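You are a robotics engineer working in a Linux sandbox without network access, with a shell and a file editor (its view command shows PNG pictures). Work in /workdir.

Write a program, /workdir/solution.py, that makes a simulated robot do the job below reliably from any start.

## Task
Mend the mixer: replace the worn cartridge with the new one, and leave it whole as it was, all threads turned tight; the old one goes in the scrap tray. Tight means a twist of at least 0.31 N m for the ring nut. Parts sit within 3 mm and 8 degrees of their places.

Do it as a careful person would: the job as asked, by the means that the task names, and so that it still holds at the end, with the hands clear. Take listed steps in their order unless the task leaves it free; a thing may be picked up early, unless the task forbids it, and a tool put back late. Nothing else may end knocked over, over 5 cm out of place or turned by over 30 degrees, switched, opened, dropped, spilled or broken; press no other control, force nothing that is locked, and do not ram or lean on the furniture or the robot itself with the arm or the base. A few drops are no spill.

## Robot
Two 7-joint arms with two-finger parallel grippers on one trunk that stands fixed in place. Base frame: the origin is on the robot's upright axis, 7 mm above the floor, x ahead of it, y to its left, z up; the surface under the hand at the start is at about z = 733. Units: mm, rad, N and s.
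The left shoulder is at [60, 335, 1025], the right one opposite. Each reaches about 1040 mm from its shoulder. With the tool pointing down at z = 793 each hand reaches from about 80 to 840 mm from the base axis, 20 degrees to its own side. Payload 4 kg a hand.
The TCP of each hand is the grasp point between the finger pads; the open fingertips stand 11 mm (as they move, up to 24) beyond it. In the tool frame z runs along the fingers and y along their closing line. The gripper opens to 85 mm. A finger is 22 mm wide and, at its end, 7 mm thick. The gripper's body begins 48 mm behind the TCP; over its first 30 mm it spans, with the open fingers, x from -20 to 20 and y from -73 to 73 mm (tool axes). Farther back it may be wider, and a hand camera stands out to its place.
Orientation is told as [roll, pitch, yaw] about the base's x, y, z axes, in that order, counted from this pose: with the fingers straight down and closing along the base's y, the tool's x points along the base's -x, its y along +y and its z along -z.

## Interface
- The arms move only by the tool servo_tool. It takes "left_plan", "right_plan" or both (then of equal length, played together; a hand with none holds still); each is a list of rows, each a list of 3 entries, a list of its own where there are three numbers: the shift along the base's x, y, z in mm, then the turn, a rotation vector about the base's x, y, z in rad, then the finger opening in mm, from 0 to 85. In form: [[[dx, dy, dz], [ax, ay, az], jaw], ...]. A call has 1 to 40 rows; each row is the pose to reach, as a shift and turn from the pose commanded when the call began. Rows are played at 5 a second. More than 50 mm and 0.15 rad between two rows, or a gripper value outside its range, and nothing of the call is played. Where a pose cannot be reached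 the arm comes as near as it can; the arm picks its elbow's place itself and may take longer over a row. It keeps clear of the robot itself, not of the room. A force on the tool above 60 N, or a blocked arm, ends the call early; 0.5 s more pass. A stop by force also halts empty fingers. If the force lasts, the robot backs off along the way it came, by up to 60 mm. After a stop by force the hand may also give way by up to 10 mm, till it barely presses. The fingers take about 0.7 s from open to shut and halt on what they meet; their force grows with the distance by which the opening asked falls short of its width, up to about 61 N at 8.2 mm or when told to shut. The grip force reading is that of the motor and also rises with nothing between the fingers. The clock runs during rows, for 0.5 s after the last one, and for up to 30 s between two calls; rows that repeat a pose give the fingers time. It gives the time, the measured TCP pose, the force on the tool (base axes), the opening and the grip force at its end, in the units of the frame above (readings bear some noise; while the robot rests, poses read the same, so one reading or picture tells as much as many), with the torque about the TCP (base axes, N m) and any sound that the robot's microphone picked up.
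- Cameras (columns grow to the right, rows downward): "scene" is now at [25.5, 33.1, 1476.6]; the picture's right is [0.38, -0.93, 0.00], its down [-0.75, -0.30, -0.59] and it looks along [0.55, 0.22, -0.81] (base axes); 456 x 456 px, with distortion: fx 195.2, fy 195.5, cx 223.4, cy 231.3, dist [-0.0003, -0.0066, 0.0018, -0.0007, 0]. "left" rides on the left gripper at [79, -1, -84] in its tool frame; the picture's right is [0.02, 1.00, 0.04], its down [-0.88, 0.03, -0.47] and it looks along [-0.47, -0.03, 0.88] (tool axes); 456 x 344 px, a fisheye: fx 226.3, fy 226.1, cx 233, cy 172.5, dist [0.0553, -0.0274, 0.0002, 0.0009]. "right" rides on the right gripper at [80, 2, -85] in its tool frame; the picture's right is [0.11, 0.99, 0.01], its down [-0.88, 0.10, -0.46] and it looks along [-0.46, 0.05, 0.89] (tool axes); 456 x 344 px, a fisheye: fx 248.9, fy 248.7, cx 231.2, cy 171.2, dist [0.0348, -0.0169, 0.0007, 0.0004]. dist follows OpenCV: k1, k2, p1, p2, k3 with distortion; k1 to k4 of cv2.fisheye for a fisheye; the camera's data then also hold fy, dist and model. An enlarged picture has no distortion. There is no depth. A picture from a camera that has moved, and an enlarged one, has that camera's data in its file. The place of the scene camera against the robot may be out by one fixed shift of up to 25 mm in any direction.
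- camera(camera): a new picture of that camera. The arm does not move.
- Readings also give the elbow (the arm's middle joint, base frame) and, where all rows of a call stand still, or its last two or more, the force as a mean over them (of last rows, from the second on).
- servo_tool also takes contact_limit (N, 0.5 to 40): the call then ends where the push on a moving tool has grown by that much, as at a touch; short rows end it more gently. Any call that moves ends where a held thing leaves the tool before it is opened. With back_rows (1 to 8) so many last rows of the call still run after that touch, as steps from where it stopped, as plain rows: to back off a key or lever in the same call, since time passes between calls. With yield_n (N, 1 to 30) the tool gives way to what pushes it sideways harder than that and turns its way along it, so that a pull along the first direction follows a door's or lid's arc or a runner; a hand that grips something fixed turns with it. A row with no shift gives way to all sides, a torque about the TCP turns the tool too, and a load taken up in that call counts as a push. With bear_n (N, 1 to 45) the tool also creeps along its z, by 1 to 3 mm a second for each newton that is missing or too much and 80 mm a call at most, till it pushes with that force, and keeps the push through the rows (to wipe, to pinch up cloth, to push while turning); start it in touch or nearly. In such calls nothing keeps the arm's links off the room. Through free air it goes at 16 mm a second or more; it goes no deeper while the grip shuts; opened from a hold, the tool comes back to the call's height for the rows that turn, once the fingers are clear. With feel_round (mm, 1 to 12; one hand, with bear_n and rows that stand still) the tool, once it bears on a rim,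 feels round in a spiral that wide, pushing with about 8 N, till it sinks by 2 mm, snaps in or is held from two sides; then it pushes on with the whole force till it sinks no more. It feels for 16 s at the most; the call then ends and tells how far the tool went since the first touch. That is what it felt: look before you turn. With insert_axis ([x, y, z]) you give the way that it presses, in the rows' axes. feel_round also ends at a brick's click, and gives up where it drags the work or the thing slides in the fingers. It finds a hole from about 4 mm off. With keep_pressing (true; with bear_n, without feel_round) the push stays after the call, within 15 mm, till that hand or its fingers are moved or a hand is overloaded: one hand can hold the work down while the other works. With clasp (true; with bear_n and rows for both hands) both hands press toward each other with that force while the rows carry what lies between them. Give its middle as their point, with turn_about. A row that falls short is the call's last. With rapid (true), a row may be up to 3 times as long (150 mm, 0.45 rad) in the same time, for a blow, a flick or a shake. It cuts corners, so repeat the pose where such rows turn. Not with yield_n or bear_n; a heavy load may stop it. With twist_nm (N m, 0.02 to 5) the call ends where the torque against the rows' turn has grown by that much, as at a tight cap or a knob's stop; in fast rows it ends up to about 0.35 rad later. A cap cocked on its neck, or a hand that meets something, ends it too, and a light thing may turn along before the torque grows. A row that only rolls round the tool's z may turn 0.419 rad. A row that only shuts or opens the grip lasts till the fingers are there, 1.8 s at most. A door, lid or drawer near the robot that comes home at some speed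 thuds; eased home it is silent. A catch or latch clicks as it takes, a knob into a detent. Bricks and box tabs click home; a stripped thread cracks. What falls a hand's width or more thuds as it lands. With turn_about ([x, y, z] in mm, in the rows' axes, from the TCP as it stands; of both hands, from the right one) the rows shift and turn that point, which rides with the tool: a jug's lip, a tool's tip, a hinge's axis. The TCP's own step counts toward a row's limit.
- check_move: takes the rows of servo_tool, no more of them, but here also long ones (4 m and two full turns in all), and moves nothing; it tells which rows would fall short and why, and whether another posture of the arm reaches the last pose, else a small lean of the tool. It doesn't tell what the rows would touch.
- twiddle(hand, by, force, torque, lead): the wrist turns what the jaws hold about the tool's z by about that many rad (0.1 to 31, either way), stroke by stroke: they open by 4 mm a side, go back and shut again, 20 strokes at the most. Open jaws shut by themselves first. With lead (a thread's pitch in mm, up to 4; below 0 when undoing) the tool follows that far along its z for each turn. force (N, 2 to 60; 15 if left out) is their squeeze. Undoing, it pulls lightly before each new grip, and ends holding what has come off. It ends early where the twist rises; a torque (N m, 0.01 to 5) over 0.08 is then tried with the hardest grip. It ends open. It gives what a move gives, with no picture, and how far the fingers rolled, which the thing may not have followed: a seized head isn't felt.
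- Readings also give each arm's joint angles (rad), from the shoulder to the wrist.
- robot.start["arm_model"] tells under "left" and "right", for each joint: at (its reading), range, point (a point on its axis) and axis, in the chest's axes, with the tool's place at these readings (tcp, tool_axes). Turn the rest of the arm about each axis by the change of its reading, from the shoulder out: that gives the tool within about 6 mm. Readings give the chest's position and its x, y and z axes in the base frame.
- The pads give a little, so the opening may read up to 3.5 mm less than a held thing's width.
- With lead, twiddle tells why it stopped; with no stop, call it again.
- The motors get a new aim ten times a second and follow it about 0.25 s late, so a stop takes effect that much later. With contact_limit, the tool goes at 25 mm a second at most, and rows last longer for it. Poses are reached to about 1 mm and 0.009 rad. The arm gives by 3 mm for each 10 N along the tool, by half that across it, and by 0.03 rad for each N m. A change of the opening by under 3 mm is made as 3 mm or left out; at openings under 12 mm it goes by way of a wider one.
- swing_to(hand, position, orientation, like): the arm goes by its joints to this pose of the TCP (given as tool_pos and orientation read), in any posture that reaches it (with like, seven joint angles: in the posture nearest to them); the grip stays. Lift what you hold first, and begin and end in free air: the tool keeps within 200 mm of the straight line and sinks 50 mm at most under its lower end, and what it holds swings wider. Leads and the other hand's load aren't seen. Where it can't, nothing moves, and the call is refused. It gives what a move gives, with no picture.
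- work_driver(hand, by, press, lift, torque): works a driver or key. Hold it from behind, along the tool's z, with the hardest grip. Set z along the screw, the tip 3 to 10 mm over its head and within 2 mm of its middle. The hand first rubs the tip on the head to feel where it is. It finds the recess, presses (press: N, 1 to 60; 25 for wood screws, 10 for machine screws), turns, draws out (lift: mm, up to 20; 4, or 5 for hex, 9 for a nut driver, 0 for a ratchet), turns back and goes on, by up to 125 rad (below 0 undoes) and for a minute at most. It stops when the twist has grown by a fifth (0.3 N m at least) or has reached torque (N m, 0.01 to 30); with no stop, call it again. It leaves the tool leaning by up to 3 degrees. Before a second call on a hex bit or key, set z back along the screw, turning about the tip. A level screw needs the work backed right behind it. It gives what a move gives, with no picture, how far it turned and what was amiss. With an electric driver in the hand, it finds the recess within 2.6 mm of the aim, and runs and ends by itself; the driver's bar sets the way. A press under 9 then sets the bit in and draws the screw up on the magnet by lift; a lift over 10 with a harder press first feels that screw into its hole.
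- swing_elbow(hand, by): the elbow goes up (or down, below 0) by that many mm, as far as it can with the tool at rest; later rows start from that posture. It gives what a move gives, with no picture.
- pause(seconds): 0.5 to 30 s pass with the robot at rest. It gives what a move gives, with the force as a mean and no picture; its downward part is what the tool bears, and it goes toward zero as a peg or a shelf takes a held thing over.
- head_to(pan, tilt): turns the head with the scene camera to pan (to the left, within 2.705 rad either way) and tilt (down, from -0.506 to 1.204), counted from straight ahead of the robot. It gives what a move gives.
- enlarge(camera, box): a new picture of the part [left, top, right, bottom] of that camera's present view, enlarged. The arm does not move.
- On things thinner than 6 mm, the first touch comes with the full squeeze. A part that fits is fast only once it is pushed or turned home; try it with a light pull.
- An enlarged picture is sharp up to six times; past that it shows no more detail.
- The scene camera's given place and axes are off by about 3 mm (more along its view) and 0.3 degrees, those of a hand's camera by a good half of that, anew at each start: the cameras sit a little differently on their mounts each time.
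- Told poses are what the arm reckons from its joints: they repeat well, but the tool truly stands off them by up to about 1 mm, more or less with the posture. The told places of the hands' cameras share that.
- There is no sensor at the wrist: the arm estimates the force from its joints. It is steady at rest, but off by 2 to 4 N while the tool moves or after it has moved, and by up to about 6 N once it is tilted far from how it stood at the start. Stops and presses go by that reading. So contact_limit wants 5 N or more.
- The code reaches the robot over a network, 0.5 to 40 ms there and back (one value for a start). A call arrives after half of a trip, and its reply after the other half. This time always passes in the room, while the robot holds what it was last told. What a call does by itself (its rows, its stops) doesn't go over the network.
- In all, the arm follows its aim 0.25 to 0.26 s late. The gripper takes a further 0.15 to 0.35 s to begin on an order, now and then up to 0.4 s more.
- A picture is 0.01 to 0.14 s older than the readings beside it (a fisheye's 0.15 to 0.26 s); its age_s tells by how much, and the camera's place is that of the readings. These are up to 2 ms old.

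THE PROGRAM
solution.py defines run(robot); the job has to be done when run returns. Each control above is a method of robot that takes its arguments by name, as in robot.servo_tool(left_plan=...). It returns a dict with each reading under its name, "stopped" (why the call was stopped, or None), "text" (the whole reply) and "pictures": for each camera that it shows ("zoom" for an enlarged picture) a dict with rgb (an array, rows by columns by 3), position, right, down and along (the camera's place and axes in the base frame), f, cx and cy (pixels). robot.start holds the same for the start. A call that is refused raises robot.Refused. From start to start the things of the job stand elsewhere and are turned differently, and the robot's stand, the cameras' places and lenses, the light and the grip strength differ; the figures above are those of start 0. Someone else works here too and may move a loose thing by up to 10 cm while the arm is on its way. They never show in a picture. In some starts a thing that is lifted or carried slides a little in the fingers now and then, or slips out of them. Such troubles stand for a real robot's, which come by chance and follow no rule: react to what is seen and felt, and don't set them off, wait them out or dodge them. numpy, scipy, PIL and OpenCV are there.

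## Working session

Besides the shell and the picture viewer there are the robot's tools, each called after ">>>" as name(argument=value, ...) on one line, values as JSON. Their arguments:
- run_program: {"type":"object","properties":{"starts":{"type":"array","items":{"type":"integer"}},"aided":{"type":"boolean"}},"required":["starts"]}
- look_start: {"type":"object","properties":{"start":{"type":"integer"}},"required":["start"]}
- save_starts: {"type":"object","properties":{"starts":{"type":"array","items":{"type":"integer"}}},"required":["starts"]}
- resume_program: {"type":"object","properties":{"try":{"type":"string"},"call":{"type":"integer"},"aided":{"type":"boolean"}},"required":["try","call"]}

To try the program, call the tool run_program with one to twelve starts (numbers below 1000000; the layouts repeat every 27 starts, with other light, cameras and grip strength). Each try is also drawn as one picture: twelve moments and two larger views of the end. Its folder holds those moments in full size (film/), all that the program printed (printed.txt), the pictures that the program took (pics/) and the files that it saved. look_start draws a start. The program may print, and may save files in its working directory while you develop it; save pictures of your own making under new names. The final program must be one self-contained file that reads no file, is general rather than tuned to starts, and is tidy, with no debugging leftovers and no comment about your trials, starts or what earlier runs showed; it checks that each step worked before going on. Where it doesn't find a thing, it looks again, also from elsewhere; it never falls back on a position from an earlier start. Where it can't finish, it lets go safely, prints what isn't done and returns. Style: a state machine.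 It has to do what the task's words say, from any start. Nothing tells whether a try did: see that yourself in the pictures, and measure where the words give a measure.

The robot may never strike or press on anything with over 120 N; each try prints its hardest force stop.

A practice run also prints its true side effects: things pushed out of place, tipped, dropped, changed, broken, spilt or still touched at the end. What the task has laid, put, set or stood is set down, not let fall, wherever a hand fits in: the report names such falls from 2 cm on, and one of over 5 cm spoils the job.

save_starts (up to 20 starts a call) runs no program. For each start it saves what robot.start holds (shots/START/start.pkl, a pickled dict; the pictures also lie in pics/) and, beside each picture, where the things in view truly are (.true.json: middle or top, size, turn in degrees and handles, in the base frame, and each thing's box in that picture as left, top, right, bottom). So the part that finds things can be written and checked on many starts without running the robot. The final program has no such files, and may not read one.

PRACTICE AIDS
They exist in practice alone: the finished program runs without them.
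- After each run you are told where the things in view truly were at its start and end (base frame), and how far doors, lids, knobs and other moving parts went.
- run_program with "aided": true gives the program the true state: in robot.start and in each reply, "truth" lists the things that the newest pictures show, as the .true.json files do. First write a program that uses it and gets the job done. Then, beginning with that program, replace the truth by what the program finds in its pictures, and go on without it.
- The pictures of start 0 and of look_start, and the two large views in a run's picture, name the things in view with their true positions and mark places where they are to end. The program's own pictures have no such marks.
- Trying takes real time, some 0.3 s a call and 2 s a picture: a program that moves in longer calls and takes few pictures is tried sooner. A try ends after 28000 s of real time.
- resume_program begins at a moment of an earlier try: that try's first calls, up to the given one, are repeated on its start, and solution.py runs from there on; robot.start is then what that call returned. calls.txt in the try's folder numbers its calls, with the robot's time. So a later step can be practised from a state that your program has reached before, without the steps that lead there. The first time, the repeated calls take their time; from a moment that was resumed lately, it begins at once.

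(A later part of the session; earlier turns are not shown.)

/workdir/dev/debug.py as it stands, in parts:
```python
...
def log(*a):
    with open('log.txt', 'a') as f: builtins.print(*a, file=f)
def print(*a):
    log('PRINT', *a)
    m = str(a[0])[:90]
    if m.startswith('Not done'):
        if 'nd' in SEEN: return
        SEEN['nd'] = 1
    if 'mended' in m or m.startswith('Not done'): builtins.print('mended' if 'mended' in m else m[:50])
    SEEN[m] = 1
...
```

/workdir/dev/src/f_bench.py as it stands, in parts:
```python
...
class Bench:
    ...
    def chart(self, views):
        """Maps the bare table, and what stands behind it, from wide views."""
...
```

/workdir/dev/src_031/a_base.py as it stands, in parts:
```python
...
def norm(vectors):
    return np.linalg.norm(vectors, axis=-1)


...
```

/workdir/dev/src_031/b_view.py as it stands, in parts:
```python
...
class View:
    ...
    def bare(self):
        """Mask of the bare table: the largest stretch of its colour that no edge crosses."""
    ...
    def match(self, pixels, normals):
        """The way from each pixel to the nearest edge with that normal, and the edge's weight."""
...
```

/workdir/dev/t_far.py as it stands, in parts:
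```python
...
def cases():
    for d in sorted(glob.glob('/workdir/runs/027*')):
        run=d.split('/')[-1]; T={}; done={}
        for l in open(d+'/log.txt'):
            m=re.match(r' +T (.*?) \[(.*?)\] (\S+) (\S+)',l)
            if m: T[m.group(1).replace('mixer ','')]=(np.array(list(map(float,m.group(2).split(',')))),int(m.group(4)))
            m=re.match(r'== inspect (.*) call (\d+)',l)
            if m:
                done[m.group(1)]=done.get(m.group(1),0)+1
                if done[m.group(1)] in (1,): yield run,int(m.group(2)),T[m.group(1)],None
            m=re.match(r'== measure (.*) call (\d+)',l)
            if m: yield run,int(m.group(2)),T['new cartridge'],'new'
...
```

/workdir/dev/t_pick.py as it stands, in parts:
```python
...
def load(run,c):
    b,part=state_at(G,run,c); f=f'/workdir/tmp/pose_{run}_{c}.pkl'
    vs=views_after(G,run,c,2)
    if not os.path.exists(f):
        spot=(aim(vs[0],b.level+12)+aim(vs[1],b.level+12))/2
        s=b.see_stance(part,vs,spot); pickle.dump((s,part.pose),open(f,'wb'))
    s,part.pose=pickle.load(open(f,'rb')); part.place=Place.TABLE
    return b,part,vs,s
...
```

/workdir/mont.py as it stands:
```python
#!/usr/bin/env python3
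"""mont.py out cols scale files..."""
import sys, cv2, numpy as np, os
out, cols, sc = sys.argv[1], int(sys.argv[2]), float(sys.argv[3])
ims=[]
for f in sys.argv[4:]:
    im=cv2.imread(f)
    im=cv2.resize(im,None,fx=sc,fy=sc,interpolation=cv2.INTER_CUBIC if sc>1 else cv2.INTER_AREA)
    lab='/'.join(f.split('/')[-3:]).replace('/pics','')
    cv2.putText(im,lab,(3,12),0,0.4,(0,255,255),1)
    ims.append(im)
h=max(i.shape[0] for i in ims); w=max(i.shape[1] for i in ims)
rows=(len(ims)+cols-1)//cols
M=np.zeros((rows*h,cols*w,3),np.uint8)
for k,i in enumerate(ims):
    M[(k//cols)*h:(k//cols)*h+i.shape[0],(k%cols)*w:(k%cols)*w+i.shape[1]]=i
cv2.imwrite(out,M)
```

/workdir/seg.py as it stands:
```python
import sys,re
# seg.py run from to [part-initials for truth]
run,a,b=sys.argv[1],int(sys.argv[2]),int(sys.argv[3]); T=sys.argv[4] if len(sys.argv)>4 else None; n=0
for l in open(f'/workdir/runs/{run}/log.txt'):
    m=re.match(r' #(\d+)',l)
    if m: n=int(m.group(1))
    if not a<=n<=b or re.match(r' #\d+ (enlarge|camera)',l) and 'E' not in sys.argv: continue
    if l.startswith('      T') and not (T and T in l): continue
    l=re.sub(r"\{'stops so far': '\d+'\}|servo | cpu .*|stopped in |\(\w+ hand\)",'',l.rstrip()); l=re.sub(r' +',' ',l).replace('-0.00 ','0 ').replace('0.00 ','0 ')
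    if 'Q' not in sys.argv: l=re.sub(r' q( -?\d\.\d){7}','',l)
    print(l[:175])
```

```bash
cd /workdir; python seg.py 035_start142 360 478 "T worn" Q | grep -v "likelier" | sed -E 's/ Tz [-0-9.]+//; s/\| [-0-9. ]+ F/F/' | cut -c1-150 | awk 'NR<50 || NR>75' | head -130
```

```text
 #360 r t680.2 2x[0.0 0.0 0.0|0 0 0.00|63] -> 460.5 -179.5 768.4 F -0.3 1.2 -0.1 gap 63.4 q 0.5 0.7 0.2 1.9 -0.2 0.5 -0.1
 #361 r t682.0 6x[-0.4 0.5 53.0|0 0 0.00|63] -> 459.5 -179.2 821.4 F -0.5 0.4 -0.8 gap 63.4 q 0.5 0.6 0.3 1.9 -0.2 0.7 -0.2
 fit see_part sup 0.69 d [ 0.21 -0.08 -0.36] deg [0. 0. 0.] at [ 460.62 -179.56 744.84] yaw -90.6
== choose ring nut call 362 t 682.0
PRINT The ring nut is on the table.
== choose worn cartridge call 362 t 682.0
== take_off worn cartridge call 362 t 682.0
 #364 r t684.6 7x[0.0 0.0 119.3|0 0 0.00|40] -> 459.6 -179.4 940.6 F -0.1 0.3 -0.5 gap 39.9 q 0.6 0.4 0.3 1.7 -0.1 1.0 -0.2
 #365 r t690.1 25x[208.3 -147.8 0.1|0.18 0.07 -2.24|40] -> 668.3 -327.0 940.3 F 0.2 1.9 -0.5 gap 39.9 q 0.3 0.8 0.7 1.2 -0.7 1.3 -1.8
 #366 r t691.2 3x[-0.1 0.0 -11.8|0 0 0.00|40] -> 668.0 -327.1 928.6 F 0.3 0.6 -0.4 gap 39.9 q 0.3 0.8 0.7 1.2 -0.7 1.3 -1.8
 fit see_mixer sup 0.50 d [ 0.15 -0.18 0.01] deg [ 0.21 0.04 -0.04] at [ 670.28 -324.73 745.58] yaw -84.0
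 #368 r t693.2 3x[-0.1 -0.1 -5.0|0 0 -0.00|40] -> 668.3 -327.1 924.3 F -0.2 1.1 -1.0 gap 39.9 q 0.3 0.8 0.7 1.2 -0.7 1.3 -1.8
 #369 r t695.5 9x[-0.2 -0.0 -41.2|0 0 -0.00|40] {'contact_limit': 10} -> 667.9 -327.4 882.5 F 0.4 1.4 -1.3 gap 39.9 q 0.3 0.9 0.7 1.3 -0.7 1.2 -1
 #370 r t697.0 2x[0.0 0.0 0.0|0 0 0.00|0] -> 667.4 -326.9 882.5 F -1.3 2.1 1.1 gap 23.8 q 0.3 0.9 0.7 1.3 -0.7 1.2 -1.8
 T worn cartridge [670.0, -326.0, 857.0] -84.0 0 [820.0, 894.0]
== lift worn cartridge call 370 t 697.0
 #371 r t698.1 10x[0.0 0.0 46.0|0 0 0.00|0] {'contact_limit': 6.0} -> 667.2 -326.9 882.5 F -0.7 2.3 0.7 gap 23.8 q 0.3 0.9 0.7 1.3 -0.7 1.2 -1.8 S
 #372 r t699.2 3x[-0.1 0.5 3.0|0 0 0.01|0] -> 667.4 -326.9 882.5 F -0.1 0.0 -5.6 gap 23.8 q 0.3 0.9 0.7 1.3 -0.7 1.2 -1.8
 #373 r t700.3 3x[-0.0 0.0 3.0|0 0 0.00|0] -> 667.4 -326.9 882.6 F 0.7 -1.2 -12.6 gap 23.8 q 0.3 0.9 0.7 1.3 -0.7 1.2 -1.8
 #374 r t701.4 3x[0.1 -0.2 3.0|0 0 0.00|0] -> 667.5 -327.0 882.6 F 2.2 -0.6 -18.9 gap 23.8 q 0.3 0.9 0.7 1.3 -0.7 1.2 -1.8
 #375 r t702.6 3x[0.4 -0.1 3.0|0 0 -0.00|0] -> 667.5 -327.1 882.7 F 2.7 -0.8 -22.2 gap 23.8 q 0.3 0.9 0.7 1.2 -0.7 1.2 -1.8
 T worn cartridge [670.0, -326.0, 857.0] -83.0 0 [820.0, 894.0]
 #376 r t703.7 3x[0.5 -0.2 3.0|0 0 -0.00|0] -> 667.6 -327.1 882.8 F 1.2 -0.5 -23.7 gap 23.8 q 0.3 0.9 0.7 1.2 -0.7 1.2 -1.8
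 #377 r t704.8 3x[0.2 -0.1 3.0|0 0 -0.00|0] -> 667.5 -327.0 882.8 F 2.2 0.9 -23.0 gap 23.8 q 0.3 0.9 0.7 1.2 -0.7 1.2 -1.8
 #378 r t706.0 3x[0.4 0.2 3.0|0 0 -0.00|0] -> 667.5 -327.1 882.9 F 2.5 1.8 -23.0 gap 23.8 q 0.3 0.9 0.7 1.2 -0.7 1.2 -1.8
 #379 r t707.1 3x[0.5 0.4 3.0|0 0 -0.00|0] -> 667.5 -327.1 883.0 F 3.4 1.8 -23.4 gap 23.8 q 0.3 0.9 0.7 1.2 -0.7 1.2 -1.8
 #380 r t708.2 3x[0.7 0.4 3.0|0 0 -0.00|0] -> 667.5 -327.0 883.2 F 1.1 3.0 -21.3 gap 23.8 q 0.3 0.9 0.7 1.2 -0.7 1.2 -1.8
 #381 r t709.3 3x[0.2 0.6 3.0|0 0 -0.00|0] -> 667.6 -327.0 883.3 F 1.5 1.6 -23.5 gap 23.8 q 0.3 0.9 0.7 1.2 -0.7 1.2 -1.8
 T worn cartridge [670.0, -326.0, 857.0] -83.0 1 [820.0, 894.0]
 #382 r t710.6 4x[-2.6 -1.4 -29.2|0 0.03 0.01|0] -> 667.4 -327.0 883.4 F -3.7 1.4 0.2 gap 23.8 q 0.3 0.9 0.7 1.2 -0.7 1.2 -1.8
 T worn cartridge [670.0, -326.0, 857.0] -83.0 0 [820.0, 894.0]
 #383 swing r t712.8 -> 667.5 -327.5 883.4 F -5.5 -1.9 -0.2 gap 23.8 q 0.5 1.1 1.4 1.3 -1.3 1.6 -1.5
 T worn cartridge [670.0, -326.0, 857.0] -83.0 1 [820.0, 895.0]
 #384 r t713.9 3x[-1.1 -0.4 3.0|0 0 -0.00|0] -> 667.6 -327.4 883.4 F 1.4 -1.3 -4.3 gap 23.8 q 0.5 1.1 1.4 1.3 -1.3 1.6 -1.5
 T worn cartridge [670.0, -326.0, 857.0] -83.0 0 [820.0, 895.0]
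 #385 r t715.0 3x[0.3 -0.3 3.0|0 0 -0.00|0] -> 667.2 -327.1 883.5 F 0.5 -0.2 -8.9 gap 23.8 q 0.5 1.1 1.4 1.3 -1.3 1.6 -1.5
 T worn cartridge [670.0, -326.0, 858.0] -84.0 0 [821.0, 895.0]
 #386 r t716.1 3x[0.1 -0.0 3.0|0 0 -0.00|0] -> 667.2 -327.1 883.6 F 1.0 0.9 -12.8 gap 23.8 q 0.5 1.1 1.4 1.3 -1.3 1.6 -1.5
 #387 r t717.3 3x[0.2 0.2 3.0|0 0 -0.00|0] -> 667.2 -327.0 883.6 F 1.5 1.3 -18.9 gap 23.8 q 0.5 1.1 1.4 1.3 -1.3 1.6 -1.5
 #388 r t718.4 3x[0.3 0.3 3.0|0 0 -0.00|0] -> 667.4 -327.1 883.7 F -0.2 2.6 -21.0 gap 23.8 q 0.5 1.1 1.4 1.3 -1.3 1.6 -1.5
 #389 r t719.5 3x[-0.0 0.5 3.0|0 0 0.00|0] -> 667.4 -327.1 883.7 F 3.0 1.5 -22.0 gap 23.8 q 0.5 1.1 1.4 1.3 -1.3 1.6 -1.5
 #390 r t720.6 3x[0.6 0.3 3.0|0 0 0.00|0] -> 667.9 -327.0 883.7 F 2.8 2.6 -21.4 gap 23.8 q 0.5 1.1 1.4 1.3 -1.3 1.6 -1.5
 #391 r t721.8 3x[0.6 0.5 3.0|0 -0.01 -0.00|0] -> 667.9 -327.0 883.7 F 3.3 1.8 -21.8 gap 23.8 q 0.5 1.1 1.4 1.3 -1.3 1.6 -1.5
 #392 r t722.9 3x[0.7 0.4 3.0|0 -0.01 -0.00|0] -> 667.8 -327.0 883.7 F 4.1 1.3 -21.5 gap 23.8 q 0.5 1.1 1.4 1.3 -1.3 1.6 -1.5
 #393 r t724.0 3x[0.8 0.3 3.0|0 -0.01 -0.00|0] -> 667.8 -327.0 883.8 F 3.7 1.8 -21.5 gap 23.8 q 0.5 1.1 1.4 1.3 -1.3 1.6 -1.5
 #394 r t725.4 4x[-2.2 -1.7 -29.5|-0.01 0.03 0.01|0] -> 667.7 -327.2 883.8 F -6.5 2.2 0.8 gap 23.8 q 0.5 1.1 1.4 1.3 -1.3 1.6 -1.5
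 #395 swing r t727.4 -> 668.0 -327.1 883.9 F -4.2 2.7 0.1 gap 23.8 q 0.3 0.9 0.8 1.2 -0.8 1.2 -1.7
PRINT Setback in LIFT: the worn cartridge sits too tight for this grip
== recover worn cartridge call 395 t 727.4
 #418 r t760.5 4x[-4.4 0.7 -29.3|0 0.03 0.00|0] -> 659.3 -328.6 884.9 F -2.7 0.0 -6.8 gap 23.1 q -0.3 0.6 -0.3 1.8 -0.6 0.2 1.1
 T worn cartridge [670.0, -326.0, 859.0] -83.0 1 [821.0, 896.0]
 #419 swing r t765.0 -> 659.5 -328.9 884.8 F -3.9 -2.3 -3.1 gap 23.1 q 0.6 1.1 1.5 1.9 -1.8 1.4 1.6
 #420 r t766.1 3x[-0.8 -0.5 3.0|0 0 -0.00|0] -> 659.5 -328.8 884.8 F 0.1 -2.7 -8.1 gap 23.1 q 0.6 1.1 1.5 1.9 -1.8 1.4 1.6
 #421 r t767.2 3x[0.0 -0.5 3.0|0 0 0.00|0] -> 659.6 -328.5 884.9 F 0.0 -2.7 -13.1 gap 23.1 q 0.6 1.1 1.5 1.9 -1.8 1.4 1.6
 #422 r t768.3 3x[0.0 -0.5 3.0|0 0 0.00|0] -> 659.6 -328.4 885.0 F 2.1 -1.1 -17.6 gap 23.1 q 0.6 1.1 1.5 1.9 -1.7 1.4 1.6
 #423 r t769.5 3x[0.4 -0.2 3.0|0 0 -0.00|0] -> 659.5 -328.3 885.0 F 3.4 -1.9 -21.9 gap 23.1 q 0.6 1.1 1.5 1.9 -1.7 1.4 1.6
 #424 r t770.6 3x[0.7 -0.4 3.0|0 0 -0.00|0] -> 659.6 -328.3 885.0 F -1.2 1.8 -29.9 gap 23.1 q 0.6 1.1 1.5 1.9 -1.8 1.4 1.6
 #425 r t771.7 3x[-0.2 0.4 3.0|0 0 -0.00|0] -> 659.7 -328.5 885.1 F -1.1 1.2 -34.1 gap 23.1 q 0.6 1.1 1.5 1.9 -1.8 1.4 1.6
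 #426 r t772.8 3x[-0.2 0.2 3.0|0 -0.01 -0.00|0] -> 659.8 -328.4 885.1 F 0.5 0.8 -36.9 gap 23.1 q 0.6 1.1 1.5 1.9 -1.7 1.4 1.6
 T worn cartridge [670.0, -326.0, 859.0] -83.0 1 [822.0, 896.0]
 #427 r t774.0 3x[0.1 0.2 3.0|0 -0.01 -0.00|0] -> 659.4 -328.5 885.5 F 0.7 1.9 -37.1 gap 23.1 q 0.7 1.1 1.5 1.9 -1.8 1.4 1.6
 T worn cartridge [670.0, -326.0, 859.0] -83.0 1 [822.0, 897.0]
 #428 r t775.1 3x[0.1 0.4 3.0|0 0 0.00|0] -> 659.4 -328.4 885.9 F 1.5 1.3 -37.4 gap 23.1 q 0.7 1.1 1.5 1.9 -1.8 1.4 1.6
 T worn cartridge [670.0, -326.0, 860.0] -83.0 1 [823.0, 897.0]
 #429 r t776.2 3x[0.3 0.3 3.0|0 0 0.00|0] -> 659.3 -328.5 886.6 F 2.3 1.6 -39.1 gap 23.1 q 0.6 1.1 1.5 1.9 -1.8 1.4 1.6
 T worn cartridge [670.0, -326.0, 860.0] -83.0 1 [823.0, 898.0]
 #430 r t777.4 3x[0.5 0.3 3.0|0 0 -0.00|0] -> 659.5 -328.4 887.1 F 1.1 1.1 -39.6 gap 23.1 q 0.6 1.1 1.5 1.9 -1.7 1.4 1.6
 T worn cartridge [670.0, -326.0, 861.0] -83.0 1 [824.0, 898.0]
 #431 pause r t782.9 -> 659.6 -328.3 887.2 F 1.3 1.3 -39.7 gap 23.1 q 0.7 1.1 1.5 1.9 -1.7 1.4 1.6
 #432 pause r t788.4 -> 659.6 -328.4 887.3 F 1.2 1.3 -39.7 gap 23.1 q 0.7 1.1 1.5 1.9 -1.7 1.4 1.6
 #433 pause r t793.9 -> 659.6 -328.4 887.4 F 1.0 1.3 -39.7 gap 23.1 q 0.7 1.1 1.5 1.9 -1.7 1.4 1.6
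 #434 pause r t799.5 -> 659.5 -328.4 887.5 F 0.9 1.2 -39.6 gap 23.1 q 0.7 1.1 1.5 1.9 -1.7 1.4 1.6
 T worn cartridge [670.0, -326.0, 861.0] -83.0 1 [824.0, 899.0]
 #435 pause r t805.0 -> 659.5 -328.4 887.6 F 0.7 1.2 -39.4 gap 23.1 q 0.7 1.1 1.5 1.9 -1.7 1.4 1.6
 #436 pause r t810.5 -> 659.5 -328.4 887.7 F 0.5 1.2 -39.6 gap 23.1 q 0.7 1.1 1.5 1.9 -1.7 1.4 1.6
 #437 r t811.8 4x[-1.0 0.7 -30.1|-0.01 0.03 0.01|0] -> 659.1 -328.9 887.5 F -7.7 0.7 -9.6 gap 23.1 q 0.6 1.1 1.5 1.9 -1.7 1.4 1.6
 T worn cartridge [669.0, -326.0, 862.0] -83.0 1 [824.0, 899.0]
 #438 swing r t814.7 -> 659.2 -328.7 887.6 F -4.9 2.2 -7.2 gap 23.1 q 0.2 0.6 0.5 1.8 -1.3 0.6 1.6
 T worn cartridge [670.0, -326.0, 862.0] -83.0 1 [824.0, 899.0]
PRINT Setback in LIFT: the worn cartridge sits too tight for this grip
== recover worn cartridge call 438 t 814.7
 #439 r t816.6 2x[0.0 0.0 0.0|0 0 0.00|40] -> 659.5 -328.8 888.0 F 0.6 1.2 -0.7 gap 39.9 q 0.2 0.6 0.5 1.8 -1.3 0.6 1.6
 #440 r t818.1 5x[0.0 0.0 46.0|0 0 0.00|40] -> 659.7 -328.1 934.1 F -0.1 1.6 0.2 gap 39.9 q 0.2 0.5 0.6 1.8 -1.1 0.6 1.4
== take_off worn cartridge call 440 t 818.1
 #442 r t820.5 3x[0.0 0.0 12.0|0 0 0.00|40] -> 659.5 -327.9 946.0 F 0.0 1.9 -0.4 gap 39.9 q 0.2 0.5 0.6 1.8 -1.1 0.7 1.4
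 #443 r t822.3 5x[-4.1 -1.6 -0.1|0.11 -0.28 -0.00|40] -> 655.5 -329.4 945.4 F -0.3 1.4 -0.7 gap 39.9 q 0.1 0.5 0.4 2.1 -1.9 0.7 2.3
 #444 r t823.6 4x[-0.1 -0.2 -19.9|0 0 0.00|40] -> 655.5 -329.6 925.6 F 0.2 2.3 -1.3 gap 39.9 q 0.1 0.6 0.4 2.1 -2.0 0.7 2.3
 fit see_mixer sup 0.54 d [ 0.32 -0.29 0.64] deg [ 0.34 0.06 -0.08] at [ 670.23 -324.37 746.47] yaw -84.0
 #446 r t825.7 3x[0.3 -0.2 -5.0|0 0 -0.01|40] -> 656.0 -330.7 920.6 F 0.1 2.9 -1.2 gap 39.9 q 0.1 0.6 0.4 2.1 -2.0 0.7 2.4
 #447 r t827.9 8x[-0.1 0.4 -38.6|0 0 -0.00|40] {'contact_limit': 10} -> 655.6 -329.8 881.6 F 0.0 2.2 -1.2 gap 39.9 q 0.1 0.7 0.4 2.1 -2.1 0.8 2.
 #448 r t829.4 2x[0.0 0.0 0.0|0 0 0.00|0] -> 655.6 -329.6 881.6 F -0.1 2.2 -0.9 gap 32.0 q 0.1 0.7 0.4 2.1 -2.1 0.8 2.5
PRINT Setback in TAKE_OFF: the fingers miss the worn cartridge
== recover worn cartridge call 448 t 829.4
 #449 r t830.7 2x[0.0 0.0 0.0|0 0 0.00|40] -> 655.6 -330.0 881.9 F 0.1 1.7 -0.7 gap 40.3 q 0.1 0.7 0.4 2.1 -2.1 0.8 2.5
 #450 r t832.2 5x[0.0 0.0 46.0|0 0 0.00|40] -> 655.6 -329.9 928.7 F -0.3 1.3 -0.9 gap 40.3 q 0.1 0.6 0.4 2.1 -2.0 0.7 2.3
== take_off worn cartridge call 450 t 832.2
 #451 r t834.4 2x[-0.6 -0.3 -1.7|0 0 0.01|40] -> 654.5 -330.0 926.9 F -0.9 1.9 -0.8 gap 40.3 q 0.1 0.6 0.4 2.1 -2.0 0.7 2.3
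 fit see_mixer sup 0.54 d [-0.33 0.27 -0.25] deg [ 0.29 0.06 -0.01] at [ 670.37 -324.02 746.22] yaw -84.0
 #453 r t836.5 3x[1.1 1.2 -5.0|0 0 -0.05|40] -> 655.7 -328.6 921.4 F 0.0 1.5 -1.3 gap 40.3 q 0.1 0.6 0.4 2.1 -2.1 0.7 2.4
 #454 r t838.6 8x[0.1 -0.1 -39.8|0 0 -0.00|40] {'contact_limit': 10} -> 656.2 -329.2 881.3 F -0.6 1.8 -0.8 gap 40.3 q 0.1 0.7 0.4 2.1 -2.2 0.8 2.5
 #455 r t840.1 2x[0.0 0.0 0.0|0 0 0.00|0] -> 655.8 -328.7 881.7 F -0.4 2.6 -0.8 gap 32.3 q 0.1 0.7 0.4 2.1 -2.2 0.8 2.5
PRINT Setback in TAKE_OFF: the fingers miss the worn cartridge
== recover worn cartridge call 455 t 840.1
 #456 r t841.5 2x[0.0 0.0 0.0|0 0 0.00|40] -> 656.1 -329.2 881.7 F -0.3 1.8 -0.3 gap 41.2 q 0.1 0.7 0.4 2.1 -2.2 0.8 2.5
 #457 r t843.0 5x[0.0 0.0 46.0|0 0 0.00|40] -> 656.2 -328.8 928.5 F -0.2 1.0 -0.7 gap 41.2 q 0.1 0.5 0.4 2.1 -2.1 0.7 2.4
== take_off worn cartridge call 457 t 843.0
 #458 r t845.2 2x[-0.5 -0.9 -1.6|0 0 0.06|40] -> 656.0 -329.8 925.9 F -0.4 1.8 -1.3 gap 41.2 q 0.1 0.6 0.4 2.1 -2.0 0.7 2.3
 fit see_mixer sup 0.54 d [ 0.36 -0.02 -0.17] deg [0.3 0.07 0.01] at [ 670.4 -324.37 746.05] yaw -84.0
 #460 r t847.2 3x[0.0 0.6 -5.0|0 0 -0.06|40] -> 655.5 -329.4 921.1 F -0.1 2.1 -0.9 gap 41.2 q 0.1 0.6 0.4 2.1 -2.1 0.7 2.4
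 #461 r t849.4 8x[0.1 0.1 -39.5|0 0 0.00|40] {'contact_limit': 10} -> 656.0 -329.2 881.3 F -0.1 1.7 -1.1 gap 41.2 q 0.1 0.7 0.5 2.1 -2.2 0.8 2.5
 #462 r t850.9 2x[0.0 0.0 0.0|0 0 0.00|0] -> 656.0 -329.0 881.2 F 0.5 1.3 -1.1 gap 32.7 q 0.1 0.7 0.5 2.1 -2.2 0.8 2.5
PRINT Setback in TAKE_OFF: the fingers miss the worn cartridge
== recover worn cartridge call 462 t 850.9
 #463 r t852.2 2x[0.0 0.0 0.0|0 0 0.00|41] -> 656.0 -329.0 881.2 F 0.5 1.3 -1.1 gap 41.6 q 0.1 0.7 0.5 2.1 -2.2 0.8 2.5
 #464 r t853.8 5x[0.0 0.0 46.0|0 0 0.00|41] -> 655.4 -329.0 928.2 F -0.1 1.5 0.2 gap 41.6 q 0.1 0.5 0.4 2.1 -2.1 0.7 2.4
== take_off worn cartridge call 464 t 853.8
 #465 r t855.9 2x[-0.3 -0.9 -1.7|0 0 0.06|40] -> 655.1 -330.3 925.3 F -0.2 2.3 -1.4 gap 41.6 q 0.1 0.6 0.4 2.1 -2.0 0.7 2.4
 fit see_mixer sup 0.55 d [ 0.24 -0.27 -0.22] deg [0.29 0.1 0.18] at [ 670.14 -324.58 745.83] yaw -83.8
 #467 r t858.1 3x[0.2 1.1 -5.0|0 0 -0.06|40] -> 655.1 -328.9 920.8 F -0.1 1.6 -1.0 gap 41.6 q 0.1 0.6 0.4 2.1 -2.1 0.7 2.4
 #468 r t860.2 8x[0.2 -0.1 -39.2|0 0 -0.00|40] {'contact_limit': 10} -> 655.9 -329.0 881.4 F -0.1 2.3 -1.2 gap 41.6 q 0.1 0.7 0.5 2.1 -2.2 0.8 2.5
 #469 r t861.7 2x[0.0 0.0 0.0|0 0 0.00|0] -> 656.0 -328.7 881.4 F 0.0 2.7 -1.5 gap 32.7 q 0.1 0.7 0.5 2.1 -2.2 0.8 2.5
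PRINT Setback in TAKE_OFF: the fingers miss the worn cartridge
== recover worn cartridge call 469 t 861.7
 #470 r t863.0 2x[0.0 0.0 0.0|0 0 0.00|41] -> 656.0 -328.7 881.4 F -0.3 1.9 -1.8 gap 41.6 q 0.1 0.7 0.5 2.1 -2.2 0.8 2.5
 #471 r t864.6 5x[0.0 0.0 46.0|0 0 0.00|41] -> 655.6 -329.0 928.3 F -0.7 1.2 -1.5 gap 41.6 q 0.1 0.5 0.4 2.1 -2.1 0.7 2.4
== take_off worn cartridge call 471 t 864.6
 #472 r t866.7 2x[-0.3 -1.3 -1.8|0 0 0.06|40] -> 655.2 -330.7 926.1 F 0.1 2.2 -0.9 gap 41.6 q 0.1 0.6 0.4 2.1 -2.0 0.7 2.4
 fit see_mixer sup 0.54 d [-0.56 0.22 0.65] deg [ 0.33 0.1 -0.14] at [ 670.37 -323.98 746.48] yaw -83.9
 #474 r t868.7 3x[0.7 1.3 -5.0|0 0 -0.02|40] -> 655.7 -328.8 920.2 F 0.6 1.1 -1.5 gap 41.6 q 0.1 0.6 0.4 2.1 -2.0 0.7 2.4
 #475 r t870.8 8x[0.1 -0.2 -38.4|0 0 0.00|40] {'contact_limit': 10} -> 656.2 -329.3 882.5 F -0.8 2.8 -0.3 gap 41.6 q 0.1 0.7 0.4 2.1 -2.2 0.8 2.5
```

```bash
cd /workdir; cat > solution.py <<'E'
import numpy as np
def run(robot):
    def show(tag, r):
        T=[x['foot_top_z'] for x in r.get('truth') or [] if x['name']=='worn cartridge']
        print(tag, np.round(r['right_tool_pos'],1).tolist(), np.round(r['right_wrist_force'],1).tolist(), T, (r['stopped'] or '')[:70])
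    def go(tag, zs, **k):
        r=robot.servo_tool(right_plan=[[[0,0,float(z)],[0,0,0],0] for z in zs], **k); show(tag, r); return r
    show('start', robot.start)
    go('pump3', [-3,0]*10)
    go('pump3slow', [-1.5,-3,-1.5,0]*5)
    go('pump8', [-8,0]*10)
    go('pump15', [-15,0]*10)
    go('pump15s', [-15,-15,0,0]*5)
    go('pump30', [-30,-30,0,0]*5)
    go('hold', [0]*10)
E
```

```text
(no output)
```

>>> resume_program(try="035_start142", call=430, aided=true)

```text
start 142: the program ran to its end; ended at 807 s after 7 calls; force stops 0; side effects: mixer worn is still touched; picture: runs/036_start142/film.png
truly, at the start (base frame, mm): new cartridge middle [544.0, -267.0, 783.0], turned -64.0 degrees; mixer lever middle [666.0, -293.0, 884.0], turned -84.0 degrees; dome cover middle [669.0, -324.0, 855.0], turned -84.0 degrees; scrap tray top [633.0, -523.0, 749.0], turned -65.0 degrees; scrap tray middle [633.0, -523.0, 759.0], turned -65.0 degrees
truly, at the end (base frame, mm): new cartridge middle [540.0, -269.0, 783.0], turned -64.0 degrees; mixer lever middle [434.0, -18.0, 761.0], turned 31.0 degrees; ring nut middle [460.0, -180.0, 753.0], turned -17.0 degrees; dome cover middle [541.0, -41.0, 756.0], turned -17.0 degrees; worn cartridge middle [671.0, -325.0, 871.0], turned -84.0 degrees; scrap tray top [638.0, -526.0, 749.0], turned -63.0 degrees; tap leaflet middle [859.0, -275.0, 880.0], turned -86.0 degrees; scrap tray middle [638.0, -526.0, 759.0], turned -63.0 degrees
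start [659.6, -328.3, 887.0] [1.1, 1.1, -39.6] [] 
pump3 [659.3, -328.5, 888.3] [0.7, 1.2, -40.2] [] 
pump3slow [659.2, -328.4, 888.5] [1.1, 0.9, -40.6] [] 
pump8 [659.2, -328.4, 890.5] [1.8, -0.5, -41.1] [] 
pump15 [659.0, -328.2, 892.6] [1.9, 0.0, -40.9] [] 
pump15s [659.2, -328.4, 894.8] [1.6, 0.5, -39.5] [] 
pump30 [660.4, -328.0, 896.8] [1.7, 0.7, -41.5] [] 
hold [660.5, -327.9, 896.9] [1.5, 0.1, -40.4] []
```

```bash
cd /workdir; cat > solution.py <<'E'
import numpy as np
def run(robot):
    def show(tag, r):
        T=[x['foot_top_z'] for x in robot.camera(camera='right').get('truth') or [] if x['name']=='worn cartridge']
        print(tag, np.round(r['right_tool_pos'],1).tolist(), np.round(r['right_wrist_force'],1).tolist(), T, (r['stopped'] or '')[:70], r['time_s'])
    def go(tag, zs, **k):
        r=robot.servo_tool(right_plan=[[[0,0,float(z)],[0,0,0],0] for z in zs], **k); show(tag, r); return r
    def rows(tag, rs, **k):
        r=robot.servo_tool(right_plan=[[list(a),list(b),0] for a,b in rs], **k); show(tag, r); return r
    Z=(0,0,0)
    show('start', robot.start)
    rows('twist', [(Z,(0,0,0.1)),(Z,Z),(Z,(0,0,-0.1)),(Z,Z)]*5)
    rows('rockx', [(Z,(0.05,0,0)),(Z,Z),(Z,(-0.05,0,0)),(Z,Z)]*5)
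    rows('rocky', [(Z,(0,0.05,0)),(Z,Z),(Z,(0,-0.05,0)),(Z,Z)]*5)
    rows('x', [((4,0,0),Z),(Z,Z),((-4,0,0),Z),(Z,Z)]*5)
    go('pump30', [-30,0]*10)
    go('pump45', [-45,0,0]*6)
    go('hold', [0]*10)
    for k in range(5): go('up', [1.5,3,3])
E
```

```text
(no output)
```

>>> resume_program(try="035_start142", call=430, aided=true)

```text
start 142: the program ran to its end; ended at 810 s after 25 calls; force stops 1, the hardest at 62 N; side effects: mixer worn is still touched; picture: runs/037_start142/film.png
truly, at the start (base frame, mm): new cartridge middle [544.0, -267.0, 783.0], turned -64.0 degrees; mixer lever middle [666.0, -293.0, 884.0], turned -84.0 degrees; dome cover middle [669.0, -324.0, 855.0], turned -84.0 degrees; scrap tray top [633.0, -523.0, 749.0], turned -65.0 degrees; scrap tray middle [633.0, -523.0, 759.0], turned -65.0 degrees
truly, at the end (base frame, mm): new cartridge middle [540.0, -269.0, 783.0], turned -64.0 degrees; mixer lever middle [434.0, -18.0, 761.0], turned 31.0 degrees; ring nut middle [460.0, -180.0, 753.0], turned -17.0 degrees; dome cover middle [541.0, -41.0, 756.0], turned -17.0 degrees; worn cartridge middle [672.0, -325.0, 878.0], turned -84.0 degrees; tap leaflet middle [859.0, -275.0, 880.0], turned -86.0 degrees; scrap tray middle [638.0, -526.0, 759.0], turned -63.0 degrees
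start [659.6, -328.3, 887.0] [1.1, 1.1, -39.6] [[824.0, 898.0]]  777.4
twist [660.5, -328.7, 918.4] [0.0, 1.8, -3.0] [[856.0, 930.0]]  781.9
rockx [660.1, -328.9, 917.9] [-1.3, 0.8, -2.2] [[855.0, 930.0]]  786.5
rocky [660.8, -329.1, 917.9] [-0.5, 1.6, -2.9] [[855.0, 930.0]]  791.0
x [660.7, -329.4, 918.0] [0.4, 1.5, -1.6] [[855.0, 930.0]]  795.6
pump30 [660.4, -328.2, 898.9] [2.8, 0.4, -37.4] [[835.0, 911.0]]  800.2
pump45 [661.7, -328.2, 903.0] [-7.6, 2.3, -8.2] [[839.0, 916.0]] stopped in row 6 (right hand): the force on the tool passed its limit  801.8
hold [661.8, -328.2, 903.1] [-7.4, 2.0, -7.5] [[839.0, 916.0]]  804.3
up [661.9, -328.2, 903.1] [-6.4, 2.3, -12.2] [[839.0, 916.0]]  805.5
up [661.9, -328.2, 903.2] [-5.0, 1.8, -17.0] [[839.0, 916.0]]  806.6
up [662.0, -328.1, 903.2] [-3.9, 1.5, -21.4] [[839.0, 916.0]]  807.8
up [662.0, -328.1, 903.3] [-1.6, 0.8, -26.1] [[839.0, 917.0]]  808.9
up [662.1, -327.9, 903.4] [-1.1, -0.3, -30.9] [[839.0, 917.0]]  810.1
```

>>> resume_program(try="035_start142", call=381, aided=true)

```text
start 142: the program ran to its end; ended at 745 s after 25 calls; force stops 0; side effects: mixer worn is still touched; picture: runs/038_start142/film.png
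truly, at the start (base frame, mm): new cartridge middle [544.0, -267.0, 783.0], turned -64.0 degrees; mixer lever middle [666.0, -293.0, 884.0], turned -84.0 degrees; dome cover middle [669.0, -324.0, 855.0], turned -84.0 degrees; scrap tray top [633.0, -523.0, 749.0], turned -65.0 degrees; scrap tray middle [633.0, -523.0, 759.0], turned -65.0 degrees
truly, at the end (base frame, mm): new cartridge middle [540.0, -269.0, 783.0], turned -64.0 degrees; stop ring middle [521.0, -401.0, 750.0], turned -89.0 degrees; mixer lever middle [434.0, -18.0, 761.0], turned 31.0 degrees; ring nut middle [460.0, -180.0, 753.0], turned -17.0 degrees; dome cover middle [541.0, -41.0, 756.0], turned -17.0 degrees; worn cartridge middle [674.0, -324.0, 901.0], turned -84.0 degrees; scrap tray top [638.0, -526.0, 749.0], turned -63.0 degrees; tap leaflet middle [859.0, -275.0, 880.0], turned -86.0 degrees; scrap tray middle [638.0, -526.0, 759.0], turned -63.0 degrees
start [667.9, -326.9, 883.2] [1.5, 1.6, -23.5] [[820.0, 894.0]]  709.3
twist [667.7, -326.6, 895.8] [-4.1, 0.9, -22.4] [[833.0, 907.0]]  713.9
rockx [672.5, -325.5, 916.8] [-0.5, 0.8, 1.4] [[853.0, 928.0]]  718.6
rocky [672.6, -325.3, 916.8] [0.0, 1.5, 3.4] [[853.0, 929.0]]  723.2
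x [670.9, -325.5, 916.6] [-1.6, 0.0, 5.1] [[853.0, 928.0]]  727.7
pump30 [671.5, -324.8, 916.5] [1.3, 0.3, 3.4] [[853.0, 929.0]]  732.3
pump45 [671.5, -324.4, 916.7] [0.8, 2.1, 3.9] [[854.0, 928.0]]  736.4
hold [671.4, -324.5, 916.7] [0.6, 2.1, 4.1] [[854.0, 928.0]]  739.0
up [671.0, -324.7, 916.7] [0.9, 1.7, 2.2] [[854.0, 928.0]]  740.2
up [671.1, -326.1, 918.1] [-0.2, 1.4, -1.8] [[855.0, 930.0]]  741.5
up [671.1, -326.0, 921.4] [0.1, 1.4, -2.5] [[858.0, 933.0]]  742.6
up [670.8, -325.8, 924.6] [-0.3, 1.4, -2.4] [[861.0, 936.0]]  743.8
up [670.8, -326.0, 927.3] [-0.3, 1.5, -2.2] [[864.0, 939.0]]  745.0
```

```bash
cd /workdir; cat pulls.py; python pulls.py dome 032 033 035 | cut -c1-200
```

```text
import sys,re,glob
# pulls.py part RUN...
part=sys.argv[1]
for R in sys.argv[2:]:
  for d in sorted(glob.glob(f'runs/{R}*')):
    out=[];on=False;z0=0
    for l in open(d+'/log.txt'):
        m=re.match(r' #(\d+) servo (\w).*-> (\S+) (\S+) (\S+) \| (\S+) (\S+) \S+ F \S+ \S+ (\S+)',l)
        if l.startswith('=='):
            on=l.startswith('== lift '+part) and last.startswith(('== take_off','== unscrew')); last=l
            if on: out.append(f"{chr(10)+'   ' if out else ''}@{n} r{((x-60)**2+(y-(330 if s=='l' else -330))**2)**.5:.0f} lean{lean:.2f}:"); z0=z
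        if m:
            n,s=m.group(1,2); x,y,z,r,lean,F=map(float,m.groups()[2:])
            if on: out.append(f"{z-z0:.0f}{'S' if 'STOP' in l else ''}"+(f'({-F:.0f}N)' if F<-5 else ''))
    print(d[5:].replace('start',''),*out)
032_108 @80 r597 lean-0.00: 0S 0(7N) 0(14N) 0(19N) 14 14 55
032_111 @78 r687 lean0.30: 0S 0(7N) 0(12N) 0(16N) 0(16N) 0(16N) 0(14N) 0(16N) 0(16N) 0(6N) 1(9N) 1(14N) 15 17 56
032_112 @80 r549 lean0.00: 1S 3 6 9 12 15 14 54
032_113 @77 r641 lean-0.00: 0S 0(6N) 0(12N) 0(18N) 0(16N) 0(20N) 0(19N) 0(17N) 0(18N) 0 -0(9N) -0(12N) 8 12 16 16 55
032_114 @237 r616 lean0.00: 0S 0(5N) 10 10 12 15 15 55
032_115 @79 r609 lean0.00: 0S 0 0(12N) 0(17N) 15 14 55
032_116 @86 r678 lean0.30: 0S 0 0(10N) 0(11N) 0(14N) 0(14N) 0(14N) 0(16N) 0(13N) 0 1 1(10N) 1(17N) 13 13 56
032_117 @79 r607 lean-0.00: 0S 0(7N) 0(15N) 15 16 56
032_118 @79 r624 lean0.00: 55 54
032_119 @87 r625 lean-0.00: 0S 0(8N) 0(13N) 0(17N) 0(16N) 19 19 54
032_82 @79 r662 lean0.15: 55 54
032_89 @86 r679 lean0.30: -0S -0 -0(10N) -0(13N) -0(13N) -0(13N) -0(13N) -0(13N) -0(12N) -0 -0(6N) -0(11N) -0(15N) -0(16N) -0(17N) 18 17 55
033_111 @78 r686 lean0.30: 0S 0 0(7N) 0(12N) 0(12N) 0(18N) 0(19N) 0(17N) 0(16N) 0(17N) 0(17N) 0 0 0(11N) 0(15N) 12 15 15 55
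033_120 @78 r648 lean0.14: 0S 0 6 9 12 15 15 56
033_121 @80 r599 lean0.00: 0S 0 0(14N) 15 15 55
033_135 @79 r597 lean0.00: 55 55
033_136 @78 r663 lean0.15: 56 55
033_137 @80 r638 lean-0.00: 0S 0 0(12N) 0(15N) 13 15 15 56
033_138 @81 r685 lean0.30: 0S 0(5N) 0(11N) 0(14N) 0(14N) 0(15N) 0(15N) 0(16N) 0(16N) 0(16N) 0(15N) 0 1 1(8N) 1(15N) 16 17 54
033_139 @79 r549 lean-0.00: 0S 0(6N) 10 9 12 15 15 55
033_140 @78 r639 lean0.15: 0S 0(7N) 7 9 12 15 15 56
033_141 @79 r615 lean0.00: 55 55
033_143 @78 r678 lean0.30: -0S -0(5N) -0(12N) -0(18N) -0(18N) -0(19N) -0(17N) -0(18N) 0(18N) 0(16N) 0(17N) 0(7N) -0(8N) -0(14N) -0(17N) 11 15 16 55
033_82 @79 r662 lean0.15: -0S -0(7N) -0(13N) 15 15 54
035_135 @187 r597 lean-0.00: 55 55
035_142 @166 r610 lean-0.00: 0S 0(7N) 0(13N) 0(19N) 0(21N) 0(21N) 0(22N) 0(21N) 0(21N) 27 27 55
035_144 @171 r606 lean0.00: 0S 0(6N) 0(14N) 0(18N) 15 15 56
035_145 @293 r618 lean0.60: 55 55
035_146 @184 r625 lean0.00: 0S 0(5N) 0(12N) 10 12 16 15 56
035_147 @226 r647 lean0.15: 55 54
035_148 @150 r594 lean0.45: 56 55
035_163 @169 r662 lean0.15: 0S 0 0(13N) 0(16N) 0(16N) 0(17N) 0(17N) 0(17N) 0(16N) 0(17N) 0S 0 0(9N) 0(14N) 0(18N) 0(20N) 16 15 56
035_164 @173 r638 lean0.00: 0S 0(7N) 8 9 12 15 15 54
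035_165 @189 r687 lean0.30: 55 54
035_166 @300 r549 lean0.00: 55 54
035_167 @170 r640 lean0.16: 56 55
```

```bash
cd /workdir; grep -n -A4 "def likelier" dev/src/c_solid.py; python seg.py 035_start142 396 612 "T worn" | grep -B1 "likelier\|Setback" | grep -v "^--\|fit " | cut -c1-120; python mont.py tmp/m.png 3 1 runs/035_start142/fit_445.jpg runs/035_start142/fit_452.jpg runs/035_start142/fit_473.jpg
```

```text
243:def likelier(expected, other):
244-    """Of two (support, pose) pairs the expected one, unless the other is clearly better."""
245-    return other if other[0] > expected[0] + 0.04 else expected
246-
247-
 likelier see_mounted 0.61 0.58
 T worn cartridge [670.0, -326.0, 862.0] -83.0 1 [824.0, 899.0]
PRINT Setback in LIFT: the worn cartridge sits too tight for this grip
 likelier see_mounted 0.41 0.42
 #448 r t829.4 2x[0.0 0.0 0.0|0 0 0.00|0] -> 655.6 -329.6 881.6 | 0.005 0.898 -2.782 F -0.1 2.2 -0.9 Tz -0.13 gap 32.0
PRINT Setback in TAKE_OFF: the fingers miss the worn cartridge
 likelier see_mounted 0.38 0.40
 #455 r t840.1 2x[0.0 0.0 0.0|0 0 0.00|0] -> 655.8 -328.7 881.7 | 0.016 0.899 -2.817 F -0.4 2.6 -0.8 Tz -0.01 gap 32.3
PRINT Setback in TAKE_OFF: the fingers miss the worn cartridge
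 likelier see_mounted 0.39 0.42
 #462 r t850.9 2x[0.0 0.0 0.0|0 0 0.00|0] -> 656.0 -329.0 881.2 | 0.002 0.901 -2.831 F 0.5 1.3 -1.1 Tz 0.06 gap 32.7
PRINT Setback in TAKE_OFF: the fingers miss the worn cartridge
 likelier see_mounted 0.41 0.42
 #469 r t861.7 2x[0.0 0.0 0.0|0 0 0.00|0] -> 656.0 -328.7 881.4 | -0.002 0.900 -2.834 F 0.0 2.7 -1.5 Tz 0.2 gap 32.7
PRINT Setback in TAKE_OFF: the fingers miss the worn cartridge
 likelier see_mounted 0.41 0.42
 #515 swing r t971.6 -> 654.9 -329.4 887.8 | -0.005 0.895 -2.796 F -6.6 4.7 -6.3 Tz -0.04 gap 23.1
PRINT Setback in LIFT: the worn cartridge sits too tight for this grip
 likelier see_mounted 0.29 0.39
 T worn cartridge [669.0, -326.0, 868.0] -83.0 1 [831.0, 906.0]
PRINT Setback in LIFT: the worn cartridge sits too tight for this grip
 likelier see_mounted 0.25 0.50
 T worn cartridge [669.0, -326.0, 872.0] -83.0 1 [835.0, 910.0]
PRINT Setback in LIFT: the worn cartridge sits too tight for this grip
```

View /workdir/tmp/m.png

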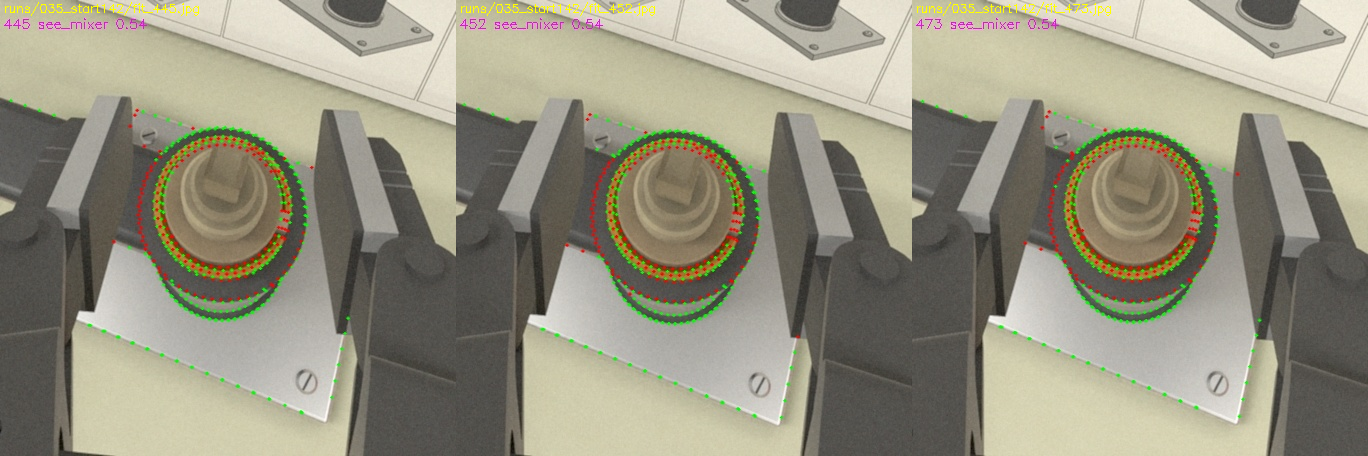

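```bash
cd /workdir; cat > tmp/ff.py <<'E'
import re,pickle,numpy as np,glob,cv2
LOW=np.array([200,-1100]); ims=[]
for d in sorted(glob.glob('runs/035*'))+sorted(glob.glob('runs/03[0-3]*')):
    try: bare,back=pickle.load(open(d+'/chart.pkl','rb'))
    except Exception: continue
    T={};last=None;out=[];pts=[]
    for l in open(d+'/log.txt'):
        m=re.match(r' +T (.*?) \[(.*?)\]',l)
        if m: T[m.group(1).replace('mixer ','')]=np.array(eval(m.group(2)))
        m=re.match(r' +stance 1 sup (\S+) footing \[(.*?)\] centre \[(.*?)\]',l)
        if m: last=float(m.group(1)),np.array(m.group(3).split(),float)
        m=re.match(r'== inspect (.*) call (\d+)',l)
        if m:
            s,c=last; i=np.clip(np.rint((c[:2]-LOW)/5).astype(int),0,np.array(bare.shape)-1); e=np.linalg.norm((c-T[m.group(1)])[:2])
            if e>40 or bare[tuple(i)]<20: out.append(f'{m.group(1)[:5]}@{m.group(2)} s{s} ({c[0]:.0f},{c[1]:.0f}) err{e:.0f} bare{bare[tuple(i)]:.0f};')
    if out: print(d[5:],*out)
E
python tmp/ff.py; python mont.py tmp/m.png 4 1 runs/035_start{135,142,144,145,146,147,148,163,164,165,166,167}/chart.png
```

```text
035_start135 stop @130 s0.64 (407,218) err214 bare99;
035_start144 dome @193 s0.55 (620,162) err418 bare39; dome @212 s0.54 (637,208) err381 bare5; dome @238 s0.56 (158,-40) err680 bare0; dome @255 s0.36 (-610,-511) err1528 bare0; dome @292 s0.3 (488,-579) err1136 bare0; dome @315 s0.53 (235,-438) err1025 bare0; dome @344 s0.52 (236,-398) err986 bare0; dome @367 s0.4 (901,864) err519 bare0;
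035_start145 lever@64 s0.63 (678,435) err163 bare7; lever@105 s0.5 (687,402) err134 bare30; lever@126 s0.57 (689,437) err168 bare5; lever@152 s0.56 (689,436) err167 bare5; lever@221 s0.54 (1095,-66) err571 bare30;
035_start146 lever@69 s0.54 (79,937) err1101 bare0; dome @206 s0.42 (379,60) err281 bare120; dome @226 s0.47 (483,-594) err748 bare0; dome @246 s0.62 (342,-640) err834 bare0; dome @264 s0.38 (461,-1212) err1360 bare0; dome @283 s0.35 (388,-665) err842 bare0; dome @298 s0.52 (-595,-575) err1433 bare0; dome @325 s0.41 (406,103) err246 bare141; dome @349 s0.62 (201,884) err873 bare0; ring @422 s0.57 (646,164) err1 bare0;
035_start147 lever@54 s0.67 (313,91) err297 bare0; lever@75 s0.42 (440,-511) err554 bare0; lever@92 s0.32 (341,-315) err423 bare0;
035_start148 dome @166 s0.79 (560,49) err113 bare106; dome @198 s0.55 (531,-556) err702 bare0; dome @215 s0.54 (187,-441) err729 bare0; dome @228 s0.53 (364,-542) err730 bare0; dome @244 s0.34 (571,-586) err727 bare0; dome @259 s0.52 (197,-443) err724 bare0; dome @275 s0.65 (282,-540) err762 bare0; dome @292 s0.59 (116,550) err657 bare0;
035_start164 stop @134 s0.7 (571,310) err117 bare92; dome @201 s0.59 (690,327) err67 bare18; ring @311 s0.64 (567,261) err127 bare53; worn @400 s0.48 (713,184) err76 bare96;
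035_start165 ring @318 s0.53 (427,262) err315 bare80;
035_start166 lever@103 s0.5 (431,-537) err688 bare0; lever@119 s0.45 (-865,-697) err1612 bare0; lever@144 s0.6 (365,-513) err675 bare0; lever@168 s0.6 (182,191) err329 bare0; lever@177 s0.73 (467,-455) err603 bare0; lever@199 s0.58 (354,-461) err627 bare0; lever@225 s0.61 (184,187) err326 bare0; dome @316 s0.8 (486,284) err126 bare132; ring @408 s0.68 (521,194) err87 bare120; ring @433 s0.65 (521,197) err86 bare120; ring @471 s0.6 (459,-10) err278 bare45; ring @488 s0.68 (512,-12) err258 bare95; ring @520 s0.54 (509,-8) err255 bare95; worn @655 s0.48 (665,135) err114 bare10; worn @671 s0.5 (665,135) err114 bare10; worn @689 s0.41 (665,134) err115 bare10; worn @707 s0.39 (665,134) err115 bare10; worn @722 s0.49 (665,135) err114 bare10; worn @738 s0.48 (665,135) err114 bare10; worn @755 s0.38 (665,134) err115 bare10;
031_start108 lever@461 s0.64 (645,504) err44 bare5; lever@485 s0.32 (681,349) err116 bare55; lever@539 s0.54 (273,257) err426 bare0; lever@558 s0.58 (262,539) err394 bare0; lever@580 s0.5 (699,426) err61 bare35; lever@623 s0.66 (642,507) err50 bare5; lever@641 s0.53 (270,230) err441 bare0; lever@656 s0.31 (407,-280) err775 bare5;
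031_start116 lever@495 s0.67 (535,64) err30 bare11;
031_start89 lever@475 s0.38 (1106,-156) err516 bare57; lever@494 s0.51 (419,-542) err804 bare0; lever@512 s0.6 (367,-514) err801 bare0; lever@537 s0.7 (401,-503) err776 bare0; lever@554 s0.51 (282,-362) err719 bare0; lever@575 s0.49 (371,-485) err773 bare0; lever@592 s0.57 (336,-505) err808 bare0; lever@626 s0.62 (472,-512) err757 bare0; lever@647 s0.35 (1045,-1271) err1503 bare0;
```

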